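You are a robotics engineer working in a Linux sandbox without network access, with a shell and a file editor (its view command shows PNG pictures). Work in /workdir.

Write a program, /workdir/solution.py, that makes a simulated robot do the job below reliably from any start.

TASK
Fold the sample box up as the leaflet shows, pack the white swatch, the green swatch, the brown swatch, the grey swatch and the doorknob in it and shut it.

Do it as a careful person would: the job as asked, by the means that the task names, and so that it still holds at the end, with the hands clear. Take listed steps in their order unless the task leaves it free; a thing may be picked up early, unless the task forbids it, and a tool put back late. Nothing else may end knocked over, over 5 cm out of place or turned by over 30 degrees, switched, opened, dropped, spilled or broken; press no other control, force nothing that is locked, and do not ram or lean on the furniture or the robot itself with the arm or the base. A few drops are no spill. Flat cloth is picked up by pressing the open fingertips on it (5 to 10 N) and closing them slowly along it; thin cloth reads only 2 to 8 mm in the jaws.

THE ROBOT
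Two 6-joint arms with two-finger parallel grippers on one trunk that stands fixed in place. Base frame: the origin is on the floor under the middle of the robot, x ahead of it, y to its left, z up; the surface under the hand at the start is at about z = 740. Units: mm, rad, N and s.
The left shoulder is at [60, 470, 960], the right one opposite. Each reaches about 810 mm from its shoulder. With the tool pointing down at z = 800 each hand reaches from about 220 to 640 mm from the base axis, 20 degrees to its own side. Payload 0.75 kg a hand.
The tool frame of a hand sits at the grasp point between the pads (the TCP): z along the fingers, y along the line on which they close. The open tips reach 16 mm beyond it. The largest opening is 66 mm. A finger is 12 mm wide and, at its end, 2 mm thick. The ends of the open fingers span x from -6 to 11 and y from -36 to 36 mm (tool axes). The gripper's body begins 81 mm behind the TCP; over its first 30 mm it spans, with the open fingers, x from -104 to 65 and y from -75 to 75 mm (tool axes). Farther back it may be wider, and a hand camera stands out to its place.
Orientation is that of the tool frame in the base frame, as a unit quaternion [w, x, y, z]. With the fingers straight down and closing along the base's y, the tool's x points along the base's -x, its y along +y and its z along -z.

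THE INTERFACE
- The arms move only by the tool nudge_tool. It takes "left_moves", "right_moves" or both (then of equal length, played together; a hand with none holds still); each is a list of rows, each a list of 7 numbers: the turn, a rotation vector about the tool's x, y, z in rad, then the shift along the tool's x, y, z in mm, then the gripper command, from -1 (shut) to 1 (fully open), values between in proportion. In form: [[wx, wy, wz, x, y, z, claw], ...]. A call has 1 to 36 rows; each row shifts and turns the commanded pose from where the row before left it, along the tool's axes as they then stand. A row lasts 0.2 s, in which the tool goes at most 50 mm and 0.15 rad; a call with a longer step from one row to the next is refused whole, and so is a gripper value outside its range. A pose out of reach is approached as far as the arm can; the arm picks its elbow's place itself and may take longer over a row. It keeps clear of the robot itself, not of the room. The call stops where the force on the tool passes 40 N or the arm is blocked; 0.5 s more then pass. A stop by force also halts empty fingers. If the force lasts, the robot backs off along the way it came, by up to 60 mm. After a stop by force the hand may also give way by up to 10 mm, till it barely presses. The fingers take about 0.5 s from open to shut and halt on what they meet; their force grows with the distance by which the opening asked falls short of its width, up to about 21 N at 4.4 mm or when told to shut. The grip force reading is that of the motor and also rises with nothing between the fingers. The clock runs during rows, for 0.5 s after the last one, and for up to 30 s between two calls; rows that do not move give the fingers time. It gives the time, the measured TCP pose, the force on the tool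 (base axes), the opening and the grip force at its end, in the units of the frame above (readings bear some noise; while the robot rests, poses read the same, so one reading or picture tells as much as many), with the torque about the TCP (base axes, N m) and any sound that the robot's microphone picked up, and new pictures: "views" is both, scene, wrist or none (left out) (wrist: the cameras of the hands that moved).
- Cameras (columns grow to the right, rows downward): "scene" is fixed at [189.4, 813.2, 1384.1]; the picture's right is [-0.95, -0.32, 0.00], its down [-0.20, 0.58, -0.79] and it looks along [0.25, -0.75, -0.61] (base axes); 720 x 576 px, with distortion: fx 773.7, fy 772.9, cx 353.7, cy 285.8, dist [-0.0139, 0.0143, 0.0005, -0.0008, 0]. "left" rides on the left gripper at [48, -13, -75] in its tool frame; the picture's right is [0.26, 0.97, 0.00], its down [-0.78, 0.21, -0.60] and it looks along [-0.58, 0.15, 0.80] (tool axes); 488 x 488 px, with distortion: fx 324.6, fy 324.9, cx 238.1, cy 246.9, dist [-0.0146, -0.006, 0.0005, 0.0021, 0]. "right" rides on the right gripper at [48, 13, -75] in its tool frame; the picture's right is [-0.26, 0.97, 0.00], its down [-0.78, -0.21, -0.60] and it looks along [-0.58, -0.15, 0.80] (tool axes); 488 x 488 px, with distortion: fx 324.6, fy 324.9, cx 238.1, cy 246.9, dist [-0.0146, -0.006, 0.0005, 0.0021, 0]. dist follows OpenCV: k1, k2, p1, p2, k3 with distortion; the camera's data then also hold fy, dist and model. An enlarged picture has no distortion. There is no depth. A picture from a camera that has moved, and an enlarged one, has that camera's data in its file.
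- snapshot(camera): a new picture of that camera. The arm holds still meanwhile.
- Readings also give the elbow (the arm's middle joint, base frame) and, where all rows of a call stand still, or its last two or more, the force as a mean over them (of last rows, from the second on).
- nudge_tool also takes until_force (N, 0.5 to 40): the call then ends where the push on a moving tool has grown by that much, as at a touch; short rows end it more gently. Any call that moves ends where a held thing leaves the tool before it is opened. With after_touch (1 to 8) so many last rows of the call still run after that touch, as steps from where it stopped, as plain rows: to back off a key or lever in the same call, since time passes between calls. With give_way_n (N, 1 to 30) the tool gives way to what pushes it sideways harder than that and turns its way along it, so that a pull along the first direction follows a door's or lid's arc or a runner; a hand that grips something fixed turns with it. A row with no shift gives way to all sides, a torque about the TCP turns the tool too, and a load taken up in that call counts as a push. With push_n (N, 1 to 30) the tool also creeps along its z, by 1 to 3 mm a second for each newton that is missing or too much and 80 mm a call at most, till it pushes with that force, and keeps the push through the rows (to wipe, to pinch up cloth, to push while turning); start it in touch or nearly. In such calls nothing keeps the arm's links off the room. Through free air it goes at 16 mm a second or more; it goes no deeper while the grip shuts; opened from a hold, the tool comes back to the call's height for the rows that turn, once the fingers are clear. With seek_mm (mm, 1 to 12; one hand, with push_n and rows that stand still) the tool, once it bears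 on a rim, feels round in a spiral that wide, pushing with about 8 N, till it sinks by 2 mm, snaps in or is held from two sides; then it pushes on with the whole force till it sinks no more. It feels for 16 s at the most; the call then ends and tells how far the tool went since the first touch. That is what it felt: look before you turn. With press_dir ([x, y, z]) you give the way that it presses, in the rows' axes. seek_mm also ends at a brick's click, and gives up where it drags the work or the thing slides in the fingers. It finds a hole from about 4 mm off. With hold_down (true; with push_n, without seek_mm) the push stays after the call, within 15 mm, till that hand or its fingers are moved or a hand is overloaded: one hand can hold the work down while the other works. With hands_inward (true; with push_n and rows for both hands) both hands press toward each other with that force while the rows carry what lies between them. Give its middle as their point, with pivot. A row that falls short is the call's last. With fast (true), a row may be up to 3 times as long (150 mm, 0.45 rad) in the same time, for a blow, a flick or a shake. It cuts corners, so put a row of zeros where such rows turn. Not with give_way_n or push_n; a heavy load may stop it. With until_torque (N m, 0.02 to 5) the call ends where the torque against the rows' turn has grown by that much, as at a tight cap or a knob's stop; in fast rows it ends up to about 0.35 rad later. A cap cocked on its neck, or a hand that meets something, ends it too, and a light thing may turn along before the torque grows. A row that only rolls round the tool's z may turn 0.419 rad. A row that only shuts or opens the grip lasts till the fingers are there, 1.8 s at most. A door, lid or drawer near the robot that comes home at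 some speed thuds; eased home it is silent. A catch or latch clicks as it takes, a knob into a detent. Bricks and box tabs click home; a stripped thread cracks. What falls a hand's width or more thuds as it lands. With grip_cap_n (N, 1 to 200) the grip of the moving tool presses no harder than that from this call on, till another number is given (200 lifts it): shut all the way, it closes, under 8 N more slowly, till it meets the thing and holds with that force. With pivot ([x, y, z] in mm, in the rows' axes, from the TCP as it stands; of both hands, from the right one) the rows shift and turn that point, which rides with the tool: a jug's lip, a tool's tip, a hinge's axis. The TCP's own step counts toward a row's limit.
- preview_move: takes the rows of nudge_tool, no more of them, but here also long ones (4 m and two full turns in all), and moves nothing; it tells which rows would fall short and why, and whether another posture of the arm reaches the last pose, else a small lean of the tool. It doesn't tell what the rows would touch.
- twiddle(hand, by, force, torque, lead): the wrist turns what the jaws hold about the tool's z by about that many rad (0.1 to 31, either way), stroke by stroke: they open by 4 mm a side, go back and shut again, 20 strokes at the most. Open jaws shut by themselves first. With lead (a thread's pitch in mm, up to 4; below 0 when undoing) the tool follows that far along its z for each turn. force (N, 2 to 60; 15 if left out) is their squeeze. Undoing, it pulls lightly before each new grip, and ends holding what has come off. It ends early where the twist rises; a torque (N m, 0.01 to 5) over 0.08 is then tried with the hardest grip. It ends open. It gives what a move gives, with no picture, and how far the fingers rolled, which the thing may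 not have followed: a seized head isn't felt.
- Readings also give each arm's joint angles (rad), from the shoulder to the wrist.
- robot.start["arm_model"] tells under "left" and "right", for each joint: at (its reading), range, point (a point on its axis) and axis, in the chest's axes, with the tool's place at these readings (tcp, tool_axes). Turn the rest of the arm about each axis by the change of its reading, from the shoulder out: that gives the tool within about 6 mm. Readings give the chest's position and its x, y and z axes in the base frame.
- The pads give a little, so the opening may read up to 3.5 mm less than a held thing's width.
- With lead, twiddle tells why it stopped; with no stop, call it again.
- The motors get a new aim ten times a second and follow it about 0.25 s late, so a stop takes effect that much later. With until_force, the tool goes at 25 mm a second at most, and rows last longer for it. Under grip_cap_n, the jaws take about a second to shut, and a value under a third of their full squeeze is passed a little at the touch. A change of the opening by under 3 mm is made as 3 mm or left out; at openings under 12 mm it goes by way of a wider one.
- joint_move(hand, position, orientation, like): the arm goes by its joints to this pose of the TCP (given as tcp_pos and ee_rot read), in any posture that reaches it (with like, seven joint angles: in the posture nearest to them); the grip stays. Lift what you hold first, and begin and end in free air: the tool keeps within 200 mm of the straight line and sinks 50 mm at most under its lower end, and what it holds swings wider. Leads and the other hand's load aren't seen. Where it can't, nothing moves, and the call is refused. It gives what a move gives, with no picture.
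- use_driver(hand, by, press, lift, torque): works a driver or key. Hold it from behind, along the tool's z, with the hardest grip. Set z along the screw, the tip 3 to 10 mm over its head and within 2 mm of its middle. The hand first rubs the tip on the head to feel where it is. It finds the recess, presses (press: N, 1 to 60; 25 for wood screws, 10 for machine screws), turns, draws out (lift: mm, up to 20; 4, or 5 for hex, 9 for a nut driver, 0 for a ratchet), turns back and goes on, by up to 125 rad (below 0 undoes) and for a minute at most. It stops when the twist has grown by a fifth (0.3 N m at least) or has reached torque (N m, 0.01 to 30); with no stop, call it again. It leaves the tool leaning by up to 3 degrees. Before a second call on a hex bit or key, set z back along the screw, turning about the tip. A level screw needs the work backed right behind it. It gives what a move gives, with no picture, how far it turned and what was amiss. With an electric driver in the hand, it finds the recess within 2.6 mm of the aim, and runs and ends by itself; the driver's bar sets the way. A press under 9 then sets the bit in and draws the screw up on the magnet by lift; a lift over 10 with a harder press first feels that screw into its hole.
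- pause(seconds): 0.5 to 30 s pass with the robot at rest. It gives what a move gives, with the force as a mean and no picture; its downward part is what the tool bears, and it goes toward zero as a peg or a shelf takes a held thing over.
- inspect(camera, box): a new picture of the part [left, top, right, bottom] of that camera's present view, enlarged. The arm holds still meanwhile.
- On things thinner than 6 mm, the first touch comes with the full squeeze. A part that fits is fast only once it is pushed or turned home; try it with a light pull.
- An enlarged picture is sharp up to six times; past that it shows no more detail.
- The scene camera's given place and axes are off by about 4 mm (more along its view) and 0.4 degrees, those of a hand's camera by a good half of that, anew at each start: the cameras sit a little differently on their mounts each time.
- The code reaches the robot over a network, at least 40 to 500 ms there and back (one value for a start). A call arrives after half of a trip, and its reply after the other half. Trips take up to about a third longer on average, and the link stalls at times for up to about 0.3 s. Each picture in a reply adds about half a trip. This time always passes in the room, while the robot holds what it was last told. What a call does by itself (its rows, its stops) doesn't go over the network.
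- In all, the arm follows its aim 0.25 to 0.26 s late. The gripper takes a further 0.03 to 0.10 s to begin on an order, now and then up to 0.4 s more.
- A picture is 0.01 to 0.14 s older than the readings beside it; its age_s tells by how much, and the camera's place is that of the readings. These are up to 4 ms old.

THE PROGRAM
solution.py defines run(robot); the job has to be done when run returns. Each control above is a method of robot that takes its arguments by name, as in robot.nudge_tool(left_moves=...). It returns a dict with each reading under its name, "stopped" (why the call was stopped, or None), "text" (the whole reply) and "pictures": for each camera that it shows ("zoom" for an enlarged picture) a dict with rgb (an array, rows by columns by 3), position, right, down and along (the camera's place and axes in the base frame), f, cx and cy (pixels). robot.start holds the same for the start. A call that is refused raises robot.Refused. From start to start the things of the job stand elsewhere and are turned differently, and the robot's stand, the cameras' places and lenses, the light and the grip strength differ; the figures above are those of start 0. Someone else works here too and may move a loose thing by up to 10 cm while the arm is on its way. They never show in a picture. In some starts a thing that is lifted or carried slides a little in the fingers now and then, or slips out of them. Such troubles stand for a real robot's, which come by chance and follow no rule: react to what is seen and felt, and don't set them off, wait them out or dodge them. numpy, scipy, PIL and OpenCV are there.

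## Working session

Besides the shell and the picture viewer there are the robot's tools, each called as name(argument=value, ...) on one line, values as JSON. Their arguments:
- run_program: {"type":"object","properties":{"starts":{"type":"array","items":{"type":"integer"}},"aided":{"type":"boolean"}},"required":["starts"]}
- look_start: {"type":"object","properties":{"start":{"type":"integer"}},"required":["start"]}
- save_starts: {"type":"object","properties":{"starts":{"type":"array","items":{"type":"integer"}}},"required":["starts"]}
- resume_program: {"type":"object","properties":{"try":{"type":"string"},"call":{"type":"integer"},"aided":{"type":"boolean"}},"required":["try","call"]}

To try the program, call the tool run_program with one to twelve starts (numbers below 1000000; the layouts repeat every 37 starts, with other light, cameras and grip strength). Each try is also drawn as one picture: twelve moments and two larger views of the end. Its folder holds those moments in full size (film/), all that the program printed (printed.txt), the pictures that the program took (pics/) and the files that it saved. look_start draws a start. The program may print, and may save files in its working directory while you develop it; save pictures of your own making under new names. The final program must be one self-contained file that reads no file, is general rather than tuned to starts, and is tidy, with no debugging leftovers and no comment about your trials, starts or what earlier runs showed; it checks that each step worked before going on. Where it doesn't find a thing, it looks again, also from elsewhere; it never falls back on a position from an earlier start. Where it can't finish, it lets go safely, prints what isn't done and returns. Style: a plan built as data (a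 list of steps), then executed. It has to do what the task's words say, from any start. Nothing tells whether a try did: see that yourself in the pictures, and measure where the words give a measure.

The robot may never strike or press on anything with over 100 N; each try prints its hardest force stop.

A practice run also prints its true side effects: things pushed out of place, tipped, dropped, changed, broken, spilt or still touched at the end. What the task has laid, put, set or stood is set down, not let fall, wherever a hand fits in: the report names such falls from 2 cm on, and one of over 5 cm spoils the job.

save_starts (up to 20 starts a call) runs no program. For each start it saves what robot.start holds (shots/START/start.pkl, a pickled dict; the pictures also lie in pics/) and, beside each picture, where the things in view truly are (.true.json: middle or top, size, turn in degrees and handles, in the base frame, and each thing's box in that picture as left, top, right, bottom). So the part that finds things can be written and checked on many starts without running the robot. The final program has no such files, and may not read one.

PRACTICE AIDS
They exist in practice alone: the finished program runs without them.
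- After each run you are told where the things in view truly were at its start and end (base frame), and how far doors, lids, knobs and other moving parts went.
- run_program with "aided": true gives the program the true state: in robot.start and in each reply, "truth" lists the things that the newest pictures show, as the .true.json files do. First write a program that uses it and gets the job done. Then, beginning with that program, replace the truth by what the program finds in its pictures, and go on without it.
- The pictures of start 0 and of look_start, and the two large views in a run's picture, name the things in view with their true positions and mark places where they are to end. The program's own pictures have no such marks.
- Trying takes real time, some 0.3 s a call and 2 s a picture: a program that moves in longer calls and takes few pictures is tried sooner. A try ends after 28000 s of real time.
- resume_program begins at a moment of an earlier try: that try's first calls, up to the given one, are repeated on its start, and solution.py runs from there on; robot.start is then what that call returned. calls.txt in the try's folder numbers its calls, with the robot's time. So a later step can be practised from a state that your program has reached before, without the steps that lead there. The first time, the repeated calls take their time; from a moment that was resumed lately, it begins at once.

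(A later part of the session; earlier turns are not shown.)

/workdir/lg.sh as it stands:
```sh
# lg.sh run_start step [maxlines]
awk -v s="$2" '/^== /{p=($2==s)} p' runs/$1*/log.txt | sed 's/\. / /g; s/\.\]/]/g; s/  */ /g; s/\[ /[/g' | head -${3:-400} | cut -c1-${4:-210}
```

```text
truly, parts that move: sample box right front ear turns from 90 (shut) to 0 (open) degrees: -0 at the start, -1.3 to 131.6 on the way, 89.6 at the end; sample box right back ear turns from 90 (shut) to 0 (open) degrees: 0 at the start, -1.3 to 154.7 on the way, 89.6 at the end; sample box back wall turns from 90 (shut) to 0 (open) degrees: -0 at the start, -0.6 to 90.5 on the way, 87.4 at the end; sample box front wall turns from 90 (shut) to 0 (open) degrees: -0 at the start, -0.3 to 90.6 on the way, 89.4 at the end; sample box wall top turns from 90 (shut) to 0 (open) degrees: -0 at the start, -0.1 to 104.2 on the way, 87.8 at the end; sample box inner wall turns from 90 (shut) to 0 (open) degrees: -0 at the start, -0 to 109.4 on the way, 91.4 at the end; sample box right side turns from 90 (shut) to 0 (open) degrees: 0 at the start, 0 to 134 on the way, 89.2 at the end; sample box right lid wing turns from 90 (shut) to 0 (open) degrees: 0 at the start, 0 to 165.2 on the way, 96.3 at the end
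The box is folded, packed and shut.

start 115: the program ran to its end; ended at 486 s after 276 calls; force stops 0; side effects: none; picture: runs/074_start115/film.png
truly, at the start (base frame, mm): sample box middle [484.0, 71.0, 741.0], turned 157.0 degrees; white swatch middle [312.0, 304.0, 749.0], turned -2.0 degrees; sample box inside top [484.0, 70.0, 743.0], turned 157.0 degrees; green swatch middle [417.0, 392.0, 749.0], turned -6.0 degrees; brown swatch middle [536.0, 405.0, 749.0], turned -44.0 degrees; grey swatch middle [391.0, -368.0, 749.0], turned 113.0 degrees; doorknob middle [586.0, -402.0, 751.0], turned -33.0 degrees; sample box right lid wing middle [280.0, -94.0, 741.0], turned to 0.0 degrees (shut 90.0, open 0.0); sample box lid middle [393.0, -139.0, 741.0], turned to 0.0 degrees (shut 90.0, open 0.0); sample box right back ear middle [317.0, 16.0, 741.0], turned to 0.0 degrees (shut 90.0, open 0.0); sample box back wall middle [438.0, -37.0, 741.0], turned to -0.0 degrees (shut 90.0, open 0.0); sample box lid flap middle [351.0, -238.0, 741.0], turned to 0.0 degrees (shut 90.0, open 0.0); sample box right side middle [363.0, 124.0, 741.0], turned to 0.0 degrees (shut 90.0, open 0.0); sample box left lid wing middle [504.0, -191.0, 741.0], turned to 0.0 degrees (shut 90.0, open 0.0); sample box left back ear middle [559.0, -88.0, 741.0], turned to 0.0 degrees (shut 90.0, open 0.0); sample box right front ear middle [410.0, 231.0, 741.0], turned to -0.0 degrees (shut 90.0, open 0.0)
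truly, at the end (base frame, mm): sample box middle [494.0, 94.0, 742.0], turned 156.0 degrees; white swatch middle [300.0, 397.0, 749.0], turned -180.0 degrees; sample box inside top [493.0, 93.0, 743.0], turned 156.0 degrees; green swatch middle [417.0, 392.0, 749.0], turned -6.0 degrees; brown swatch middle [536.0, 405.0, 749.0], turned -44.0 degrees; grey swatch middle [397.0, -449.0, 749.0], turned 0.0 degrees; doorknob middle [586.0, -402.0, 751.0], turned -33.0 degrees; sample box right front ear middle [422.0, 256.0, 742.0], turned to 0.0 degrees (shut 90.0, open 0.0); sample box lid flap middle [354.0, -212.0, 742.0], turned to 0.0 degrees (shut 90.0, open 0.0); sample box right side middle [373.0, 149.0, 742.0], turned to 0.1 degrees (shut 90.0, open 0.0); sample box lid middle [399.0, -115.0, 741.0], turned to 0.0 degrees (shut 90.0, open 0.0); sample box inner wall middle [566.0, 253.0, 742.0], turned to -0.0 degrees (shut 90.0, open 0.0); sample box wall top middle [554.0, 227.0, 742.0], turned to -0.0 degrees (shut 90.0, open 0.0); sample box front wall middle [542.0, 201.0, 742.0], turned to 0.1 degrees (shut 90.0, open 0.0); sample box left lid wing middle [509.0, -168.0, 742.0], turned to 0.0 degrees (shut 90.0, open 0.0); sample box right lid wing middle [287.0, -67.0, 742.0], turned to 0.0 degrees (shut 90.0, open 0.0)
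truly, parts that move: sample box right lid wing turns from 90 (shut) to 0 (open) degrees: 0 at the start, 0 to 0 on the way, 0 at the end; sample box lid turns from 90 (shut) to 0 (open) degrees: 0 at the start, -0.1 to 0 on the way, 0 at the end; sample box right back ear turns from 90 (shut) to 0 (open) degrees: 0 at the start, 0 to 0.3 on the way, 0.3 at the end; sample box back wall turns from 90 (shut) to 0 (open) degrees: -0 at the start, -0 to 0.1 on the way, -0 at the end; sample box lid flap turns from 90 (shut) to 0 (open) degrees: 0 at the start, 0 to 0 on the way, 0 at the end; sample box right side turns from 90 (shut) to 0 (open) degrees: 0 at the start, 0 to 0.3 on the way, 0.1 at the end; sample box left lid wing turns from 90 (shut) to 0 (open) degrees: 0 at the start, 0 to 0 on the way, 0 at the end; sample box left back ear turns from 90 (shut) to 0 (open) degrees: 0 at the start, 0 to 0 on the way, 0 at the end
Trying to raise the first side wall: the near side does not stay up.
Trying to raise the first side wall: the near side does not stay up.
Trying to raise the first side wall: neither side wall can be reached.
Trying to raise the first side wall: neither side wall can be reached.
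Trying to raise the first side wall: neither side wall can be reached.
Not done: raise the first side wall; raise the near side wall; raise the far side wall; turn in the far front ear; turn in the near front ear; turn in

start 116: the program ran to its end; ended at 1822 s after 835 calls; force stops 1, the hardest at 40 N; side effects: none; picture: runs/074_start116/film.png
truly, at the start (base frame, mm): sample box middle [357.0, 118.0, 741.0], turned -178.0 degrees; white swatch middle [325.0, 518.0, 749.0], turned 135.0 degrees; sample box inside top [357.0, 117.0, 743.0], turned -178.0 degrees; green swatch middle [339.0, 406.0, 749.0], turned -78.0 degrees; brown swatch middle [530.0, 363.0, 749.0], turned -118.0 degrees; grey swatch middle [374.0, -381.0, 749.0], turned 57.0 degrees; sample box back wall middle [361.0, 1.0, 741.0], turned to -0.0 degrees (shut 90.0, open 0.0); sample box lid middle [365.0, -111.0, 741.0], turned to 0.0 degrees (shut 90.0, open 0.0); sample box right back ear middle [229.0, -3.0, 741.0], turned to 0.0 degrees (shut 90.0, open 0.0); sample box right lid wing middle [243.0, -119.0, 741.0], turned to 0.0 degrees (shut 90.0, open 0.0); sample box left back ear middle [493.0, 6.0, 741.0], turned to 0.0 degrees (shut 90.0, open 0.0); sample box left lid wing middle [487.0, -110.0, 741.0], turned to 0.0 degrees (shut 90.0, open 0.0); sample box right side middle [225.0, 113.0, 741.0], turned to 0.0 degrees (shut 90.0, open 0.0); sample box lid flap middle [369.0, -218.0, 741.0], turned to 0.0 degrees (shut 90.0, open 0.0); sample box left side middle [489.0, 123.0, 741.0], turned to 0.0 degrees (shut 90.0, open 0.0); sample box wall top middle [352.0, 264.0, 741.0], turned to -0.0 degrees (shut 90.0, open 0.0)
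truly, at the end (base frame, mm): sample box middle [398.0, -9.0, 741.0], turned 180.0 degrees; white swatch middle [442.0, 22.0, 752.0], turned 0.0 degrees; sample box inside top [398.0, -11.0, 743.0], turned 180.0 degrees; green swatch middle [352.0, 19.0, 752.0], turned 180.0 degrees; brown swatch middle [347.0, -50.0, 752.0], turned 90.0 degrees; grey swatch middle [406.0, -441.0, 749.0], turned 46.0 degrees; doorknob middle [305.0, -473.0, 751.0], turned -180.0 degrees; sample box lid flap middle [396.0, -284.0, 886.0], turned to 68.5 degrees (shut 90.0, open 0.0); sample box right lid wing middle [297.0, -207.0, 836.0], turned to 96.1 degrees (shut 90.0, open 0.0); sample box lid middle [397.0, -216.0, 818.0], turned to -0.8 degrees (shut 90.0, open 0.0); sample box left lid wing middle [496.0, -209.0, 836.0], turned to 97.2 degrees (shut 90.0, open 0.0); sample box right back ear middle [319.0, -97.0, 767.0], turned to 90.9 degrees (shut 90.0, open 0.0); sample box back wall middle [397.0, -122.0, 756.0], turned to 34.0 degrees (shut 90.0, open 0.0); sample box wall top middle [399.0, 79.0, 793.0], turned to 88.1 degrees (shut 90.0, open 0.0); sample box front wall middle [399.0, 82.0, 767.0], turned to 89.4 degrees (shut 90.0, open 0.0); sample box left back ear middle [476.0, -98.0, 767.0], turned to 90.3 degrees (shut 90.0, open 0.0)
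truly, parts that move: sample box back wall turns from 90 (shut) to 0 (open) degrees: -0 at the start, -1 to 86.1 on the way, 34 at the end; sample box lid turns from 90 (shut) to 0 (open) degrees: 0 at the start, -0.8 to 7.4 on the way, -0.8 at the end; sample box right back ear turns from 90 (shut) to 0 (open) degrees: 0 at the start, -0.8 to 155 on the way, 90.9 at the end; sample box right lid wing turns from 90 (shut) to 0 (open) degrees: 0 at the start, 0 to 164.9 on the way, 96.1 at the end; sample box left back ear turns from 90 (shut) to 0 (open) degrees: 0 at the start, -0.8 to 154.1 on the way, 90.3 at the end; sample box left lid wing turns from 90 (shut) to 0 (open) degrees: 0 at the start, 0 to 164.9 on the way, 97.2 at the end; sample box right side turns from 90 (shut) to 0 (open) degrees: 0 at the start, 0 to 133.1 on the way, 89.1 at the end; sample box lid flap turns from 90 (shut) to 0 (open) degrees: 0 at the start, 0 to 124.4 on the way, 68.5 at the end
Trying to raise the front wall and lock it over the ears: the left hand met something hard.
Trying to pack the brown swatch: the brown swatch is not where it was.
Trying to pack the brown swatch: the brown swatch is not where it was.
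Trying to pack the brown swatch: the brown swatch is nowhere to be seen.
Trying to pack the brown swatch: the brown swatch is nowhere to be seen.
Trying to pack the brown swatch: the brown swatch is nowhere to be seen.
Not done: pack the brown swatch; pack the grey swatch; pack the doorknob; shut the lid

start 117: the program ran to its end; ended at 1641 s after 773 calls; force stops 0; side effects: none; picture: runs/074_start117/film.png
truly, at the start (base frame, mm): sample box middle [460.0, 70.0, 741.0], turned 175.0 degrees; white swatch middle [372.0, 385.0, 749.0], turned 47.0 degrees; sample box inside top [460.0, 69.0, 743.0], turned 175.0 degrees; green swatch middle [583.0, 357.0, 749.0], turned 118.0 degrees; brown swatch middle [616.0, 460.0, 749.0], turned 178.0 degrees; grey swatch middle [594.0, -334.0, 749.0], turned 175.0 degrees; doorknob middle [712.0, -268.0, 751.0], turned 0.0 degrees; sample box right back ear middle [319.0, -34.0, 741.0], turned to 0.0 degrees (shut 90.0, open 0.0); sample box right lid wing middle [319.0, -151.0, 741.0], turned to 0.0 degrees (shut 90.0, open 0.0); sample box back wall middle [450.0, -47.0, 741.0], turned to -0.0 degrees (shut 90.0, open 0.0); sample box lid middle [440.0, -158.0, 741.0], turned to 0.0 degrees (shut 90.0, open 0.0); sample box right side middle [329.0, 82.0, 741.0], turned to 0.0 degrees (shut 90.0, open 0.0); sample box right front ear middle [339.0, 199.0, 741.0], turned to -0.0 degrees (shut 90.0, open 0.0); sample box wall top middle [473.0, 216.0, 741.0], turned to -0.0 degrees (shut 90.0, open 0.0); sample box front wall middle [471.0, 187.0, 741.0], turned to -0.0 degrees (shut 90.0, open 0.0); sample box inner wall middle [476.0, 244.0, 741.0], turned to -0.0 degrees (shut 90.0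, open 0.0)
truly, at the end (base frame, mm): sample box right back ear middle [323.0, -103.0, 767.0], turned to 89.6 degrees (shut 90.0, open 0.0); sample box back wall middle [401.0, -107.0, 767.0], turned to 90.0 degrees (shut 90.0, open 0.0); sample box wall top middle [404.0, 73.0, 793.0], turned to 80.5 degrees (shut 90.0, open 0.0); sample box front wall middle [404.0, 77.0, 767.0], turned to 89.5 degrees (shut 90.0, open 0.0); sample box inner wall middle [404.0, 69.0, 769.0], turned to 98.6 degrees (shut 90.0, open 0.0); sample box lid flap middle [403.0, 66.0, 773.0], turned to 90.7 degrees (shut 90.0, open 0.0); sample box right lid wing middle [303.0, -15.0, 774.0], turned to 96.1 degrees (shut 90.0, open 0.0); sample box lid middle [402.0, -20.0, 793.0], turned to 89.5 degrees (shut 90.0, open 0.0); sample box right side middle [296.0, -14.0, 767.0], turned to 89.2 degrees (shut 90.0, open 0.0)
truly, parts that move: sample box right back ear turns from 90 (shut) to 0 (open) degrees: 0 at the start, -0.9 to 154.7 on the way, 89.6 at the end; sample box right lid wing turns from 90 (shut) to 0 (open) degrees: 0 at the start, 0 to 164.4 on the way, 96.1 at the end; sample box back wall turns from 90 (shut) to 0 (open) degrees: -0 at the start, -1.3 to 90.5 on the way, 90 at the end; sample box lid turns from 90 (shut) to 0 (open) degrees: 0 at the start, -0.7 to 89.5 on the way, 89.5 at the end; sample box right side turns from 90 (shut) to 0 (open) degrees: 0 at the start, 0 to 133.8 on the way, 89.2 at the end; sample box right front ear turns from 90 (shut) to 0 (open) degrees: -0 at the start, -0.9 to 110.4 on the way, 89.6 at the end; sample box wall top turns from 90 (shut) to 0 (open) degrees: -0 at the start, -0.1 to 104.7 on the way, 80.5 at the end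; sample box front wall turns from 90 (shut) to 0 (open) degrees: -0 at the start, -0 to 90.5 on the way, 89.5 at the end
Trying to pack the white swatch: something slipped out of the left hand.
Trying to pack the green swatch: the green swatch is not where it was.
The box is folded, packed and shut.

start 118: the program ran to its end; ended at 1660 s after 769 calls; force stops 0; side effects: none; picture: runs/074_start118/film.png
truly, at the start (base frame, mm): sample box middle [375.0, 135.0, 741.0], turned 178.0 degrees; white swatch middle [315.0, 421.0, 749.0], turned 129.0 degrees; sample box inside top [375.0, 133.0, 743.0], turned 178.0 degrees; green swatch middle [500.0, 414.0, 749.0], turned -176.0 degrees; brown swatch middle [602.0, 372.0, 749.0], turned -60.0 degrees; grey swatch middle [359.0, -320.0, 749.0], turned 139.0 degrees; doorknob middle [386.0, -410.0, 751.0], turned -94.0 degrees; sample box wall top middle [380.0, 281.0, 741.0], turned to -0.0 degrees (shut 90.0, open 0.0); sample box front wall middle [379.0, 252.0, 741.0], turned to -0.0 degrees (shut 90.0, open 0.0); sample box inner wall middle [381.0, 309.0, 741.0], turned to -0.0 degrees (shut 90.0, open 0.0); sample box right front ear middle [247.0, 257.0, 741.0], turned to -0.0 degrees (shut 90.0, open 0.0); sample box left front ear middle [511.0, 248.0, 741.0], turned to -0.0 degrees (shut 90.0, open 0.0); sample box right back ear middle [239.0, 23.0, 741.0], turned to 0.0 degrees (shut 90.0, open 0.0); sample box right lid wing middle [245.0, -93.0, 741.0], turned to 0.0 degrees (shut 90.0, open 0.0); sample box back wall middle [371.0, 18.0, 741.0], turned to -0.0 degrees (shut 90.0, open 0.0); sample box lid middle [367.0, -94.0, 741.0], turned to 0.0 degrees (shut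 90.0, open 0.0)
truly, at the end (base frame, mm): sample box middle [400.0, -12.0, 741.0], turned 180.0 degrees; sample box right back ear middle [322.0, -100.0, 767.0], turned to 90.3 degrees (shut 90.0, open 0.0); sample box back wall middle [400.0, -105.0, 767.0], turned to 87.6 degrees (shut 90.0, open 0.0); sample box wall top middle [401.0, 76.0, 792.0], turned to 93.4 degrees (shut 90.0, open 0.0); sample box front wall middle [401.0, 80.0, 767.0], turned to 89.5 degrees (shut 90.0, open 0.0); sample box lid flap middle [401.0, 68.0, 774.0], turned to 88.0 degrees (shut 90.0, open 0.0); sample box inner wall middle [401.0, 72.0, 767.0], turned to 85.7 degrees (shut 90.0, open 0.0); sample box right lid wing middle [300.0, -15.0, 774.0], turned to 96.0 degrees (shut 90.0, open 0.0); sample box lid middle [400.0, -19.0, 794.0], turned to 91.6 degrees (shut 90.0, open 0.0); sample box right side middle [294.0, -11.0, 767.0], turned to 89.7 degrees (shut 90.0, open 0.0)
truly, parts that move: sample box wall top turns from 90 (shut) to 0 (open) degrees: -0 at the start, -0.1 to 111.7 on the way, 93.4 at the end; sample box front wall turns from 90 (shut) to 0 (open) degrees: -0 at the start, -2 to 90.7 on the way, 89.5 at the end; sample box inner wall turns from 90 (shut) to 0 (open) degrees: -0 at the start, -1.3 to 109.3 on the way, 85.7 at the end; sample box right front ear turns from 90 (shut) to 0 (open) degrees: -0 at the start, -0.8 to 132.2 on the way, 89.6 at the end; sample box left front ear turns from 90 (shut) to 0 (open) degrees: -0 at the start, -0 to 132.5 on the way, 89.6 at the end; sample box right back ear turns from 90 (shut) to 0 (open) degrees: 0 at the start, -0.8 to 154.6 on the way, 90.3 at the end; sample box right lid wing turns from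 90 (shut) to 0 (open) degrees: 0 at the start, 0 to 163.8 on the way, 96 at the end; sample box back wall turns from 90 (shut) to 0 (open) degrees: -0 at the start, -1.2 to 90.5 on the way, 87.6 at the end
Trying to raise the front wall and lock it over the ears: the front wall does not come upright.
Trying to pack the brown swatch: the brown swatch is not where it was.
The box is folded, packed and shut.

start 119: the program ran to its end; ended at 1602 s after 776 calls; force stops 1, the hardest at 40 N; side effects: none; picture: runs/074_start119/film.png
truly, at the start (base frame, mm): sample box middle [357.0, 136.0, 741.0], turned 176.0 degrees; white swatch middle [247.0, 486.0, 749.0], turned -103.0 degrees; sample box inside top [357.0, 134.0, 743.0], turned 176.0 degrees; green swatch middle [412.0, 421.0, 749.0], turned -150.0 degrees; brown swatch middle [593.0, 480.0, 749.0], turned 63.0 degrees; grey swatch middle [526.0, -340.0, 749.0], turned 113.0 degrees; doorknob middle [285.0, -276.0, 751.0], turned -86.0 degrees; sample box inner wall middle [370.0, 310.0, 741.0], turned to -0.0 degrees (shut 90.0, open 0.0); sample box wall top middle [368.0, 282.0, 741.0], turned to -0.0 degrees (shut 90.0, open 0.0); sample box front wall middle [366.0, 253.0, 741.0], turned to -0.0 degrees (shut 90.0, open 0.0); sample box left front ear middle [498.0, 243.0, 741.0], turned to -0.0 degrees (shut 90.0, open 0.0); sample box lid middle [340.0, -92.0, 741.0], turned to 0.0 degrees (shut 90.0, open 0.0); sample box back wall middle [348.0, 19.0, 741.0], turned to -0.0 degrees (shut 90.0, open 0.0); sample box left lid wing middle [461.0, -105.0, 741.0], turned to 0.0 degrees (shut 90.0, open 0.0); sample box left back ear middle [480.0, 10.0, 741.0],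 turned to 0.0 degrees (shut 90.0, open 0.0); sample box right lid wing middle [218.0, -87.0, 741.0], turned to 0.0 degrees (shut 90.0, open 0.0)
truly, at the end (base frame, mm): sample box right back ear middle [327.0, -97.0, 767.0], turned to 89.7 degrees (shut 90.0, open 0.0); sample box back wall middle [405.0, -99.0, 767.0], turned to 90.0 degrees (shut 90.0, open 0.0); sample box wall top middle [403.0, 81.0, 793.0], turned to 84.0 degrees (shut 90.0, open 0.0); sample box front wall middle [403.0, 85.0, 767.0], turned to 89.5 degrees (shut 90.0, open 0.0); sample box inner wall middle [403.0, 77.0, 768.0], turned to 95.1 degrees (shut 90.0, open 0.0); sample box lid flap middle [403.0, 74.0, 770.0], turned to 89.9 degrees (shut 90.0, open 0.0); sample box right lid wing middle [304.0, -10.0, 772.0], turned to 96.6 degrees (shut 90.0, open 0.0); sample box lid middle [404.0, -12.0, 792.0], turned to 90.3 degrees (shut 90.0, open 0.0); sample box right side middle [297.0, -9.0, 767.0], turned to 89.2 degrees (shut 90.0, open 0.0)
truly, parts that move: sample box inner wall turns from 90 (shut) to 0 (open) degrees: -0 at the start, -0.7 to 109.3 on the way, 95.1 at the end; sample box wall top turns from 90 (shut) to 0 (open) degrees: -0 at the start, -0.1 to 111.7 on the way, 84 at the end; sample box front wall turns from 90 (shut) to 0 (open) degrees: -0 at the start, -0.2 to 90.6 on the way, 89.5 at the end; sample box left front ear turns from 90 (shut) to 0 (open) degrees: -0 at the start, -0.8 to 133.2 on the way, 89.6 at the end; sample box lid turns from 90 (shut) to 0 (open) degrees: 0 at the start, -0.7 to 90.3 on the way, 90.3 at the end; sample box back wall turns from 90 (shut) to 0 (open) degrees: -0 at the start, -0.6 to 90.5 on the way, 90 at the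 end; sample box left lid wing turns from 90 (shut) to 0 (open) degrees: 0 at the start, 0 to 161 on the way, 94.3 at the end; sample box left back ear turns from 90 (shut) to 0 (open) degrees: 0 at the start, -0.1 to 154.2 on the way, 89.6 at the end
Trying to raise the front wall and lock it over the ears: the left hand met something hard.
Trying to fold in the near wing: the near wing does not stay up.
The box is folded, packed and shut.

start 120: the program ran to its end; ended at 796 s after 330 calls; force stops 0; side effects: none; picture: runs/074_start120/film.png
truly, at the start (base frame, mm): sample box middle [418.0, 69.0, 741.0], turned -178.0 degrees; white swatch middle [328.0, 387.0, 749.0], turned 37.0 degrees; sample box inside top [418.0, 67.0, 743.0], turned -178.0 degrees; green swatch middle [433.0, 349.0, 749.0], turned 82.0 degrees; brown swatch middle [596.0, 301.0, 749.0], turned -135.0 degrees; grey swatch middle [558.0, -346.0, 749.0], turned -106.0 degrees; doorknob middle [336.0, -402.0, 751.0], turned 68.0 degrees; sample box right front ear middle [283.0, 183.0, 741.0], turned to -0.0 degrees (shut 90.0, open 0.0); sample box right back ear middle [290.0, -51.0, 741.0], turned to 0.0 degrees (shut 90.0, open 0.0); sample box right side middle [286.0, 65.0, 741.0], turned to 0.0 degrees (shut 90.0, open 0.0); sample box front wall middle [415.0, 186.0, 741.0], turned to -0.0 degrees (shut 90.0, open 0.0); sample box wall top middle [414.0, 215.0, 741.0], turned to -0.0 degrees (shut 90.0, open 0.0); sample box inner wall middle [413.0, 244.0, 741.0], turned to -0.0 degrees (shut 90.0, open 0.0); sample box right lid wing middle [303.0, -167.0, 741.0], turned to 0.0 degrees (shut 90.0, open 0.0); sample box back wall middle [422.0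, -48.0, 741.0], turned to -0.0 degrees (shut 90.0, open 0.0); sample box lid middle [425.0, -160.0, 741.0], turned to 0.0 degrees (shut 90.0, open 0.0)
truly, at the end (base frame, mm): sample box middle [401.0, -14.0, 742.0], turned -180.0 degrees; white swatch middle [372.0, 446.0, 749.0], turned 136.0 degrees; sample box inside top [401.0, -16.0, 743.0], turned -180.0 degrees; green swatch middle [480.0, 401.0, 749.0], turned 135.0 degrees; brown swatch middle [570.0, 357.0, 749.0], turned -135.0 degrees; grey swatch middle [433.0, -430.0, 749.0], turned 1.0 degrees; doorknob middle [313.0, -430.0, 751.0], turned 67.0 degrees; sample box right front ear middle [317.0, 80.0, 773.0], turned to 77.3 degrees (shut 90.0, open 0.0); sample box front wall middle [401.0, 103.0, 741.0], turned to -0.0 degrees (shut 90.0, open 0.0); sample box left front ear middle [485.0, 80.0, 772.0], turned to 77.3 degrees (shut 90.0, open 0.0); sample box wall top middle [401.0, 132.0, 742.0], turned to 9.6 degrees (shut 90.0, open 0.0); sample box inner wall middle [401.0, 160.0, 746.0], turned to -1.2 degrees (shut 90.0, open 0.0); sample box right side middle [289.0, -14.0, 767.0], turned to 77.7 degrees (shut 90.0, open 0.0); sample box left side middle [513.0, -14.0, 767.0], turned to 77.9 degrees (shut 90.0, open 0.0); sample box right back ear middle [317.0, -102.0, 772.0], turned to 91.3 degrees (shut 90.0, open 0.0); sample box left back ear middle [485.0, -102.0, 772.0], turned to 91.0 degrees (shut 90.0, open 0.0)
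truly, parts that move: sample box right front ear turns from 90 (shut) to 0 (open) degrees: -0 at the start, -1.1 to 132.1 on the way, 77.3 at the end; sample box right back ear turns from 90 (shut) to 0 (open) degrees: 0 at the start, -1.1 to 154.7 on the way, 91.3 at the end; sample box right side turns from 90 (shut) to 0 (open) degrees: 0 at the start, 0 to 133.9 on the way, 77.7 at the end; sample box front wall turns from 90 (shut) to 0 (open) degrees: -0 at the start, -2.5 to 0.1 on the way, -0 at the end; sample box wall top turns from 90 (shut) to 0 (open) degrees: -0 at the start, -0.1 to 26.2 on the way, 9.6 at the end; sample box inner wall turns from 90 (shut) to 0 (open) degrees: -0 at the start, -1.2 to 14.7 on the way, -1.2 at the end; sample box right lid wing turns from 90 (shut) to 0 (open) degrees: 0 at the start, 0 to 0 on the way, 0 at the end; sample box back wall turns from 90 (shut) to 0 (open) degrees: -0 at the start, -0.6 to 0.5 on the way, 0 at the end
Trying to prise up the inner wall: the left arm cannot follow its path.
'floor' else self.flap(name) @ inverse(HINGES[name])
           ^^^^^^^^^^
  File "/workdir/sol.py", line 215, in frame
    return on_table(self.spot)
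RecursionError: maximum recursion depth exceeded

start 121: the program ran to its end; ended at 1002 s after 474 calls; force stops 5, the hardest at 45 N; side effects: none; picture: runs/074_start121/film.png
truly, at the start (base frame, mm): sample box middle [416.0, 82.0, 741.0], turned 152.0 degrees; white swatch middle [298.0, 438.0, 749.0], turned 47.0 degrees; sample box inside top [415.0, 80.0, 743.0], turned 152.0 degrees; green swatch middle [250.0, 271.0, 749.0], turned 71.0 degrees; brown swatch middle [483.0, 398.0, 749.0], turned -129.0 degrees; grey swatch middle [582.0, -405.0, 749.0], turned -110.0 degrees; doorknob middle [272.0, -370.0, 751.0], turned -65.0 degrees; sample box lid middle [310.0, -122.0, 741.0], turned to 0.0 degrees (shut 90.0, open 0.0); sample box right lid wing middle [200.0, -68.0, 741.0], turned to 0.0 degrees (shut 90.0, open 0.0); sample box back wall middle [362.0, -22.0, 741.0], turned to -0.0 degrees (shut 90.0, open 0.0); sample box right back ear middle [245.0, 39.0, 741.0], turned to 0.0 degrees (shut 90.0, open 0.0); sample box right side middle [299.0, 143.0, 741.0], turned to 0.0 degrees (shut 90.0, open 0.0); sample box lid flap middle [260.0, -217.0, 741.0], turned to 0.0 degrees (shut 90.0, open 0.0); sample box right front ear middle [353.0, 247.0, 741.0], turned to -0.0 degrees (shut 90.0, open 0.0); sample box left lid wing middle [417.0, -181.0, 741.0], turned to 0.0 degrees (shut 90.0, open 0.0); sample box left back ear middle [479.0, -83.0, 741.0], turned to 0.0 degrees (shut 90.0, open 0.0)
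truly, at the end (base frame, mm): sample box middle [394.0, -1.0, 742.0], turned -179.0 degrees; white swatch middle [298.0, 438.0, 749.0], turned 47.0 degrees; green swatch middle [395.0, 493.0, 749.0], turned 0.0 degrees; brown swatch middle [483.0, 398.0, 749.0], turned -129.0 degrees; grey swatch middle [582.0, -405.0, 749.0], turned -110.0 degrees; doorknob middle [403.0, -428.0, 751.0], turned -85.0 degrees; sample box lid flap middle [400.0, -338.0, 742.0], turned to 0.0 degrees (shut 90.0, open 0.0); sample box right lid wing middle [276.0, -236.0, 742.0], turned to 0.3 degrees (shut 90.0, open 0.0); sample box lid middle [398.0, -230.0, 741.0], turned to -0.0 degrees (shut 90.0, open 0.0); sample box inner wall middle [391.0, 173.0, 746.0], turned to -1.3 degrees (shut 90.0, open 0.0); sample box right back ear middle [312.0, -90.0, 772.0], turned to 91.0 degrees (shut 90.0, open 0.0); sample box wall top middle [391.0, 145.0, 742.0], turned to 9.3 degrees (shut 90.0, open 0.0); sample box right front ear middle [309.0, 92.0, 772.0], turned to 76.8 degrees (shut 90.0, open 0.0); sample box left lid wing middle [520.0, -232.0, 742.0], turned to 0.1 degrees (shut 90.0, open 0.0); sample box back wall middle [396.0, -118.0, 741.0], turned to -0.0 degrees (shut 90.0, open 0.0); sample box front wall middle [392.0, 116.0, 741.0], turned to -0.0 degrees (shut 90.0, open 0.0)
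truly, parts that move: sample box lid turns from 90 (shut) to 0 (open) degrees: 0 at the start, -0.1 to 0.4 on the way, -0 at the end; sample box right lid wing turns from 90 (shut) to 0 (open) degrees: 0 at the start, 0 to 0.3 on the way, 0.3 at the end; sample box back wall turns from 90 (shut) to 0 (open) degrees: -0 at the start, -1 to 0.1 on the way, -0 at the end; sample box right back ear turns from 90 (shut) to 0 (open) degrees: 0 at the start, -1.3 to 155 on the way, 91 at the end; sample box right side turns from 90 (shut) to 0 (open) degrees: 0 at the start, 0 to 134.7 on the way, 79.3 at the end; sample box lid flap turns from 90 (shut) to 0 (open) degrees: 0 at the start, 0 to 0 on the way, 0 at the end; sample box right front ear turns from 90 (shut) to 0 (open) degrees: -0 at the start, -1.9 to 132.1 on the way, 76.8 at the end; sample box left lid wing turns from 90 (shut) to 0 (open) degrees: 0 at the start, 0 to 0.1 on the way, 0.1 at the end
Trying to raise the first side wall: the right hand did not get where it was sent.
Trying to prise up the inner wall: the left hand met something hard.
Trying to prise up the inner wall: the left hand met something hard.
Trying to prise up the inner wall: the left hand met something hard.
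Trying to prise up the inner wall: the left hand met something hard.
Trying to prise up the inner wall: the left hand met something hard.
Not done: prise up the inner wall; crease the top of the front wall; raise the front wall and lock it over the ears; fold in the far wing; fold in the

start 122: the program ran to its end; ended at 1940 s after 893 calls; force stops 1, the hardest at 40 N; side effects: none; picture: runs/074_start122/film.png
truly, at the start (base frame, mm): sample box middle [347.0, 74.0, 741.0], turned -157.0 degrees; white swatch middle [297.0, 373.0, 749.0], turned 42.0 degrees; sample box inside top [348.0, 72.0, 743.0], turned -157.0 degrees; green swatch middle [485.0, 502.0, 749.0], turned -179.0 degrees; brown swatch middle [479.0, 406.0, 749.0], turned -169.0 degrees; grey swatch middle [357.0, -329.0, 749.0], turned -137.0 degrees; doorknob middle [248.0, -372.0, 751.0], turned -160.0 degrees; sample box back wall middle [392.0, -34.0, 741.0], turned to -0.0 degrees (shut 90.0, open 0.0); sample box right back ear middle [270.0, -85.0, 741.0], turned to 0.0 degrees (shut 90.0, open 0.0); sample box lid middle [435.0, -138.0, 741.0], turned to 0.0 degrees (shut 90.0, open 0.0); sample box right lid wing middle [324.0, -188.0, 741.0], turned to 0.0 degrees (shut 90.0, open 0.0); sample box right side middle [225.0, 23.0, 741.0], turned to 0.0 degrees (shut 90.0, open 0.0); sample box left front ear middle [424.0, 233.0, 741.0], turned to -0.0 degrees (shut 90.0, open 0.0); sample box left back ear middle [514.0, 17.0, 741.0], turned to 0.0 degrees (shut 90.0, open 0.0); sample box left lid wing middle [549.0, -94.0, 741.0], turned to 0.0 degrees (shut 90.0, open 0.0); sample box lid flap middle [476.0, -237.0, 741.0], turned to 0.0 degrees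 (shut 90.0, open 0.0)
truly, at the end (base frame, mm): sample box middle [408.0, -14.0, 741.0], turned -180.0 degrees; white swatch middle [457.0, 15.0, 752.0], turned 1.0 degrees; sample box inside top [408.0, -16.0, 743.0], turned -180.0 degrees; green swatch middle [365.0, 15.0, 752.0], turned -179.0 degrees; brown swatch middle [356.0, -56.0, 752.0], turned 90.0 degrees; grey swatch middle [409.0, -429.0, 749.0], turned 180.0 degrees; doorknob middle [248.0, -372.0, 751.0], turned -160.0 degrees; sample box lid flap middle [409.0, -285.0, 891.0], turned to 67.0 degrees (shut 90.0, open 0.0); sample box right lid wing middle [308.0, -210.0, 839.0], turned to 95.7 degrees (shut 90.0, open 0.0); sample box lid middle [408.0, -218.0, 821.0], turned to -0.6 degrees (shut 90.0, open 0.0); sample box left lid wing middle [508.0, -209.0, 839.0], turned to 96.3 degrees (shut 90.0, open 0.0); sample box right back ear middle [330.0, -102.0, 767.0], turned to 90.7 degrees (shut 90.0, open 0.0); sample box back wall middle [408.0, -126.0, 756.0], turned to 35.5 degrees (shut 90.0, open 0.0); sample box wall top middle [408.0, 75.0, 793.0], turned to 88.3 degrees (shut 90.0, open 0.0); sample box front wall middle [408.0, 78.0, 767.0], turned to 89.4 degrees (shut 90.0, open 0.0); sample box inner wall middle [408.0, 71.0, 768.0], turned to 90.9 degrees (shut 90.0, open 0.0)
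truly, parts that move: sample box back wall turns from 90 (shut) to 0 (open) degrees: -0 at the start, -0.6 to 35.5 on the way, 35.5 at the end; sample box right back ear turns from 90 (shut) to 0 (open) degrees: 0 at the start, -1.1 to 154.8 on the way, 90.7 at the end; sample box lid turns from 90 (shut) to 0 (open) degrees: 0 at the start, -0.6 to 3.8 on the way, -0.6 at the end; sample box right lid wing turns from 90 (shut) to 0 (open) degrees: 0 at the start, 0 to 163.9 on the way, 95.7 at the end; sample box right side turns from 90 (shut) to 0 (open) degrees: 0 at the start, 0 to 134 on the way, 89.1 at the end; sample box left front ear turns from 90 (shut) to 0 (open) degrees: -0 at the start, -0.6 to 148.6 on the way, 89.6 at the end; sample box left back ear turns from 90 (shut) to 0 (open) degrees: 0 at the start, 0 to 154.8 on the way, 90.8 at the end; sample box left lid wing turns from 90 (shut) to 0 (open) degrees: 0 at the start, 0 to 162.9 on the way, 96.3 at the end
Trying to prise up the inner wall: the left hand met something hard.
Trying to pack the brown swatch: the brown swatch is not where it was.
Trying to pack the brown swatch: the brown swatch is nowhere to be seen.
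Trying to pack the brown swatch: the brown swatch is nowhere to be seen.
Trying to pack the brown swatch: the brown swatch is nowhere to be seen.
Trying to pack the brown swatch: the brown swatch is nowhere to be seen.
Not done: pack the brown swatch; pack the grey swatch; pack the doorknob; shut the lid

start 123: the program ran to its end; ended at 1072 s after 424 calls; force stops 1, the hardest at 44 N; side effects: none; picture: runs/074_start123/film.png
truly, at the start (base frame, mm): sample box middle [489.0, 51.0, 741.0], turned 161.0 degrees; white swatch middle [454.0, 350.0, 749.0], turned -45.0 degrees; sample box inside top [489.0, 49.0, 743.0], turned 161.0 degrees; green swatch middle [363.0, 464.0, 749.0], turned -105.0 degrees; brown swatch middle [560.0, 413.0, 749.0], turned 32.0 degrees; grey swatch middle [668.0, -374.0, 749.0], turned 164.0 degrees; doorknob middle [405.0, -400.0, 751.0], turned -79.0 degrees; sample box right lid wing middle [299.0, -130.0, 741.0], turned to 0.0 degrees (shut 90.0, open 0.0); sample box right back ear middle [327.0, -17.0, 741.0], turned to 0.0 degrees (shut 90.0, open 0.0); sample box right front ear middle [402.0, 204.0, 741.0], turned to -0.0 degrees (shut 90.0, open 0.0); sample box lid middle [415.0, -166.0, 741.0], turned to 0.0 degrees (shut 90.0, open 0.0); sample box back wall middle [452.0, -60.0, 741.0], turned to -0.0 degrees (shut 90.0, open 0.0); sample box right side middle [364.0, 93.0, 741.0], turned to 0.0 degrees (shut 90.0, open 0.0); sample box lid flap middle [381.0, -268.0, 741.0], turned to 0.0 degrees (shut 90.0, open 0.0); sample box wall top middle [536.0, 189.0, 741.0], turned to -0.0 degrees (shut 90.0, open 0.0); sample box front wall middle [527.0, 162.0, 741.0], turned to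 -0.0 degrees (shut 90.0, open 0.0)
truly, at the end (base frame, mm): sample box middle [405.0, -14.0, 742.0], turned -180.0 degrees; white swatch middle [465.0, 501.0, 749.0], turned -134.0 degrees; sample box inside top [405.0, -16.0, 743.0], turned -180.0 degrees; green swatch middle [363.0, 464.0, 749.0], turned -105.0 degrees; brown swatch middle [560.0, 413.0, 749.0], turned 32.0 degrees; grey swatch middle [668.0, -374.0, 749.0], turned 164.0 degrees; doorknob middle [376.0, -430.0, 751.0], turned -79.0 degrees; sample box right front ear middle [320.0, 80.0, 773.0], turned to 77.2 degrees (shut 90.0, open 0.0); sample box left front ear middle [490.0, 81.0, 774.0], turned to 76.9 degrees (shut 90.0, open 0.0); sample box front wall middle [404.0, 103.0, 741.0], turned to -0.0 degrees (shut 90.0, open 0.0); sample box wall top middle [404.0, 132.0, 742.0], turned to 9.4 degrees (shut 90.0, open 0.0); sample box inner wall middle [404.0, 160.0, 746.0], turned to -1.3 degrees (shut 90.0, open 0.0); sample box right side middle [293.0, -15.0, 767.0], turned to 77.3 degrees (shut 90.0, open 0.0); sample box left side middle [518.0, -13.0, 766.0], turned to 74.5 degrees (shut 90.0, open 0.0); sample box right back ear middle [321.0, -102.0, 773.0], turned to 91.0 degrees (shut 90.0, open 0.0); sample box left back ear middle [491.0, -101.0, 774.0], turned to 91.1 degrees (shut 90.0, open 0.0)
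truly, parts that move: sample box right lid wing turns from 90 (shut) to 0 (open) degrees: 0 at the start, 0 to 0.1 on the way, 0.1 at the end; sample box right back ear turns from 90 (shut) to 0 (open) degrees: 0 at the start, -1.3 to 154.2 on the way, 91 at the end; sample box right front ear turns from 90 (shut) to 0 (open) degrees: -0 at the start, -1.3 to 132 on the way, 77.2 at the end; sample box lid turns from 90 (shut) to 0 (open) degrees: 0 at the start, -0.1 to 0.2 on the way, 0 at the end; sample box back wall turns from 90 (shut) to 0 (open) degrees: -0 at the start, -1 to 0.8 on the way, -0 at the end; sample box right side turns from 90 (shut) to 0 (open) degrees: 0 at the start, 0 to 134.4 on the way, 77.3 at the end; sample box lid flap turns from 90 (shut) to 0 (open) degrees: 0 at the start, 0 to 0 on the way, 0 at the end; sample box wall top turns from 90 (shut) to 0 (open) degrees: -0 at the start, -0.1 to 26.2 on the way, 9.4 at the end
Trying to prise up the inner wall: the left arm cannot follow its path.
Trying to prise up the inner wall: the left arm cannot follow its path.
Trying to prise up the inner wall: the left arm cannot follow its path.
Trying to prise up the inner wall: the left hand met something hard.
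Trying to prise up the inner wall: the left arm cannot follow its path.
e(self.spot)
  File "/workdir/sol.py", line 122, in on_table
    return pose(rot_z(spot[2]), [spot[0], spot[1], TABLE])
                ~~~~~^^^^^^^^^
RecursionError: maximum recursion depth exceeded
```

```bash
cd /workdir; grep -A14 Traceback runs/074_start120/log.txt | grep -v "^ *[~^]" | cut -c1-150; bash lg.sh 074_start120 13 60 170 | grep -v "press:"
```

```text
Traceback (most recent call last):
  File "/workdir/harness.py", line 109, in go
    if spy.clock<1: sol.run(spy)
  File "/workdir/sol.py", line 2227, in run
    left_over = list(itertools.dropwhile(lambda step: carry_out(job, step), PLAN))
  File "/workdir/sol.py", line 2227, in <lambda>
    left_over = list(itertools.dropwhile(lambda step: carry_out(job, step), PLAN))
  File "/workdir/harness.py", line 99, in carry_out
    return carry_out0(job,step)
  File "/workdir/sol.py", line 2211, in carry_out
    job.find_box()
  File "/workdir/sol.py", line 1154, in find_box
== 13 prise up the inner wall t706 c297 box(399,-12,0,t0) nS=78 fS=78 nFE=77 fFE=77 nBE=91 fBE=91
 choice choose_crease:1438<crease_flap:1443 l (-15, 0, 1) c1
 travel:1086<park:1090 r c298 tip[-119 -363 224] e[-1 -2 -0] w23.0 f[7 4 0] box(399,-12,0,t0) nS=78 fS=78 nFE=77 fFE=77 
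 travel:1086<approach:1179 l c299 tip[-14 171 48] e[1 0 -2] w65.8 f[-5 6 1] box(399,-12,0,t0) nS=78 fS=78 nFE=77 fFE=77 nBE=91 
 see#71 l ok n38 w0 [0.3 -1.6 0.5] 
 stroke:1394<crease_flap:1452 l c301 tip[-17 170 12] e[-2 -1 -1] w65.8 f[2 -1 3] box(399,-12,0,t0) nS=78 fS=78 nFE=77 nBE=91 
 land:1000<stroke:1395 l c302 tip[-18 171 12] e[-3 0 -3] w65.8 f[1 -1 -5] 
 land:1001<stroke:1395 l c303 tip[-16 171 3] e[-1 0 3] w65.5 f[-8 8 10] box(400,-13,0,t0) nS=78 fS=78 nFE=77 nBE=91 
 stroke:1406<crease_flap:1452 l c306 tip[-16 167 2] e[-0 -1 -0] w60.8 f[-2 2 16] 
 stroke:1410<crease_flap:1452 l c307 tip[-16 161 20] e[0 -2 0] w58.2 f[-8 14 26] box(400,-13,0,t0) nS=78 fS=78 nFE=77 nBE=91 fBE=91 T=26 I=15 
 wait 3 c308 w58.0 23.0 
 stroke:1417<crease_flap:1452 l c309 tip[-15 169 6] e[1 0 -0] w65.5 f[4 -4 4] box(401,-15,0,t0) nS=78 fS=78 nFE=77 nBE=91 T=10 
 leave:1011<stroke:1418 l c310 tip[-11 165 32] e[4 -4 3] w66.1 f[6 -7 -3] box(401,-15,0,t0) nS=78 fS=78 nFE=77 nBE=91 fBE=91 T=10 
 see#72 l ok n38 w1 [-0.7 -1.5 0.1] 
 choice prise_top:1485<carry_out:2216 l (-25, 0, 1) c0
 choice hold_down:1263<prise_top:1487 r (0, 40, 20, 90) c18
 travel:1086<park:1090 l c312 tip[-112 393 223] e[1 -0 -2] w66.1 f[4 -2 0] box(401,-15,0,t0) nFE=77 nBE=91 T=10 
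 travel:1086<approach:1179 r c313 tip[-0 124 70] e[-0 2 -4] w0.0 f[-8 -10 3] box(401,-15,0,t0) nS=78 fS=78 nFE=77 nBE=91 fBE=91 T=10 
 see#73 r none n16 w0 [-0.7 -1.5 0.1] 
 land:1000<hold_down:1265 r c315 tip[2 119 19] e[2 -3 0] w0.0 f[-7 -9 4] box(401,-15,0,t0) nS=78 fS=78 nFE=77 fFE=77 nBE=91 fBE=91 T=10 
 land:1001<hold_down:1265 r c316 tip[1 122 5] e[1 -0 2] w0.0 f[-6 -10 6] 
 travel:1086<approach:1179 l c320 tip[-24 198 71] e[1 -1 -0] w50.1 f[-4 2 4] 
 see#74 l NO n28 w9 [-0.7 -2.5 0.1] 
 see#75 l NO n28 w9 [-0.7 -2.5 0.1] 
 choice view:1135<check:1170 l (45, 0, 280) c4
 travel:1086<view:1136 l c324 tip[-59 106 169] e[-1 1 1] w66.1 f[1 -1 3] 
 see#76 l none n29 w0 [-0.7 -2.5 0.1] 
 choice view:1135<check:1170 l (20, 60, 340) c4
 travel:1086<view:1136 l c326 tip[-43 48 261] e[-0 -3 -2] w66.1 f[-6 13 -4] 
 see#77 l ok n45 w0 [0.2 -1.5 0.3] 
 travel:1086<approach:1185 l c327 tip[-44 47 261] e[-0 -3 -2] w66.1 f[-6 13 -4] 
!!! Trying to prise up the inner wall: the left arm cannot follow its path schedule:393<move:966<travel:1086<approach:1185<prise_top:1488<carry_out:2216 c327
 let_go:1200<carry_out:2221 r c328 tip[1 123 8] e[1 2 3] w0.0 f[0 -1 -5] 
 let_go:1201<carry_out:2221 r c329 tip[-8 85 53] e[-1 2 3] w0.0 f[7 8 -6] 
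 let_go:1203<carry_out:2221 r c330 tip[-8 84 113] e[-0 1 2] w0.0 f[0 1 -6] 
Traceback (most recent call last):
 File "/workdir/harness.py", line 109, in go
 if spy.clock<1: sol.run(spy)
 ~~~~~~~^^^^^
 File "/workdir/sol.py", line 2227, in run
 left_over = list(itertools.dropwhile(lambda step: carry_out(job, step), PLAN))
 File "/workdir/sol.py", line 2227, in <lambda>
 left_over = list(itertools.dropwhile(lambda step: carry_out(job, step), PLAN))
 ~~~~~~~~~^^^^^^^^^^^
 File "/workdir/harness.py", line 99, in carry_out
 return carry_out0(job,step)
 File "/workdir/sol.py", line 2211, in carry_out
 job.find_box()
 ~~~~~~~~~~~~^^
 File "/workdir/sol.py", line 1154, in find_box
 self.park(hand)
 ~~~~~~~~~^^^^^^
 File "/workdir/sol.py", line 1090, in park
 self.travel(hand, HOME[hand])
 ~~~~~~~~~~~^^^^^^^^^^^^^^^^^^
 File "/workdir/sol.py", line 1081, in travel
```

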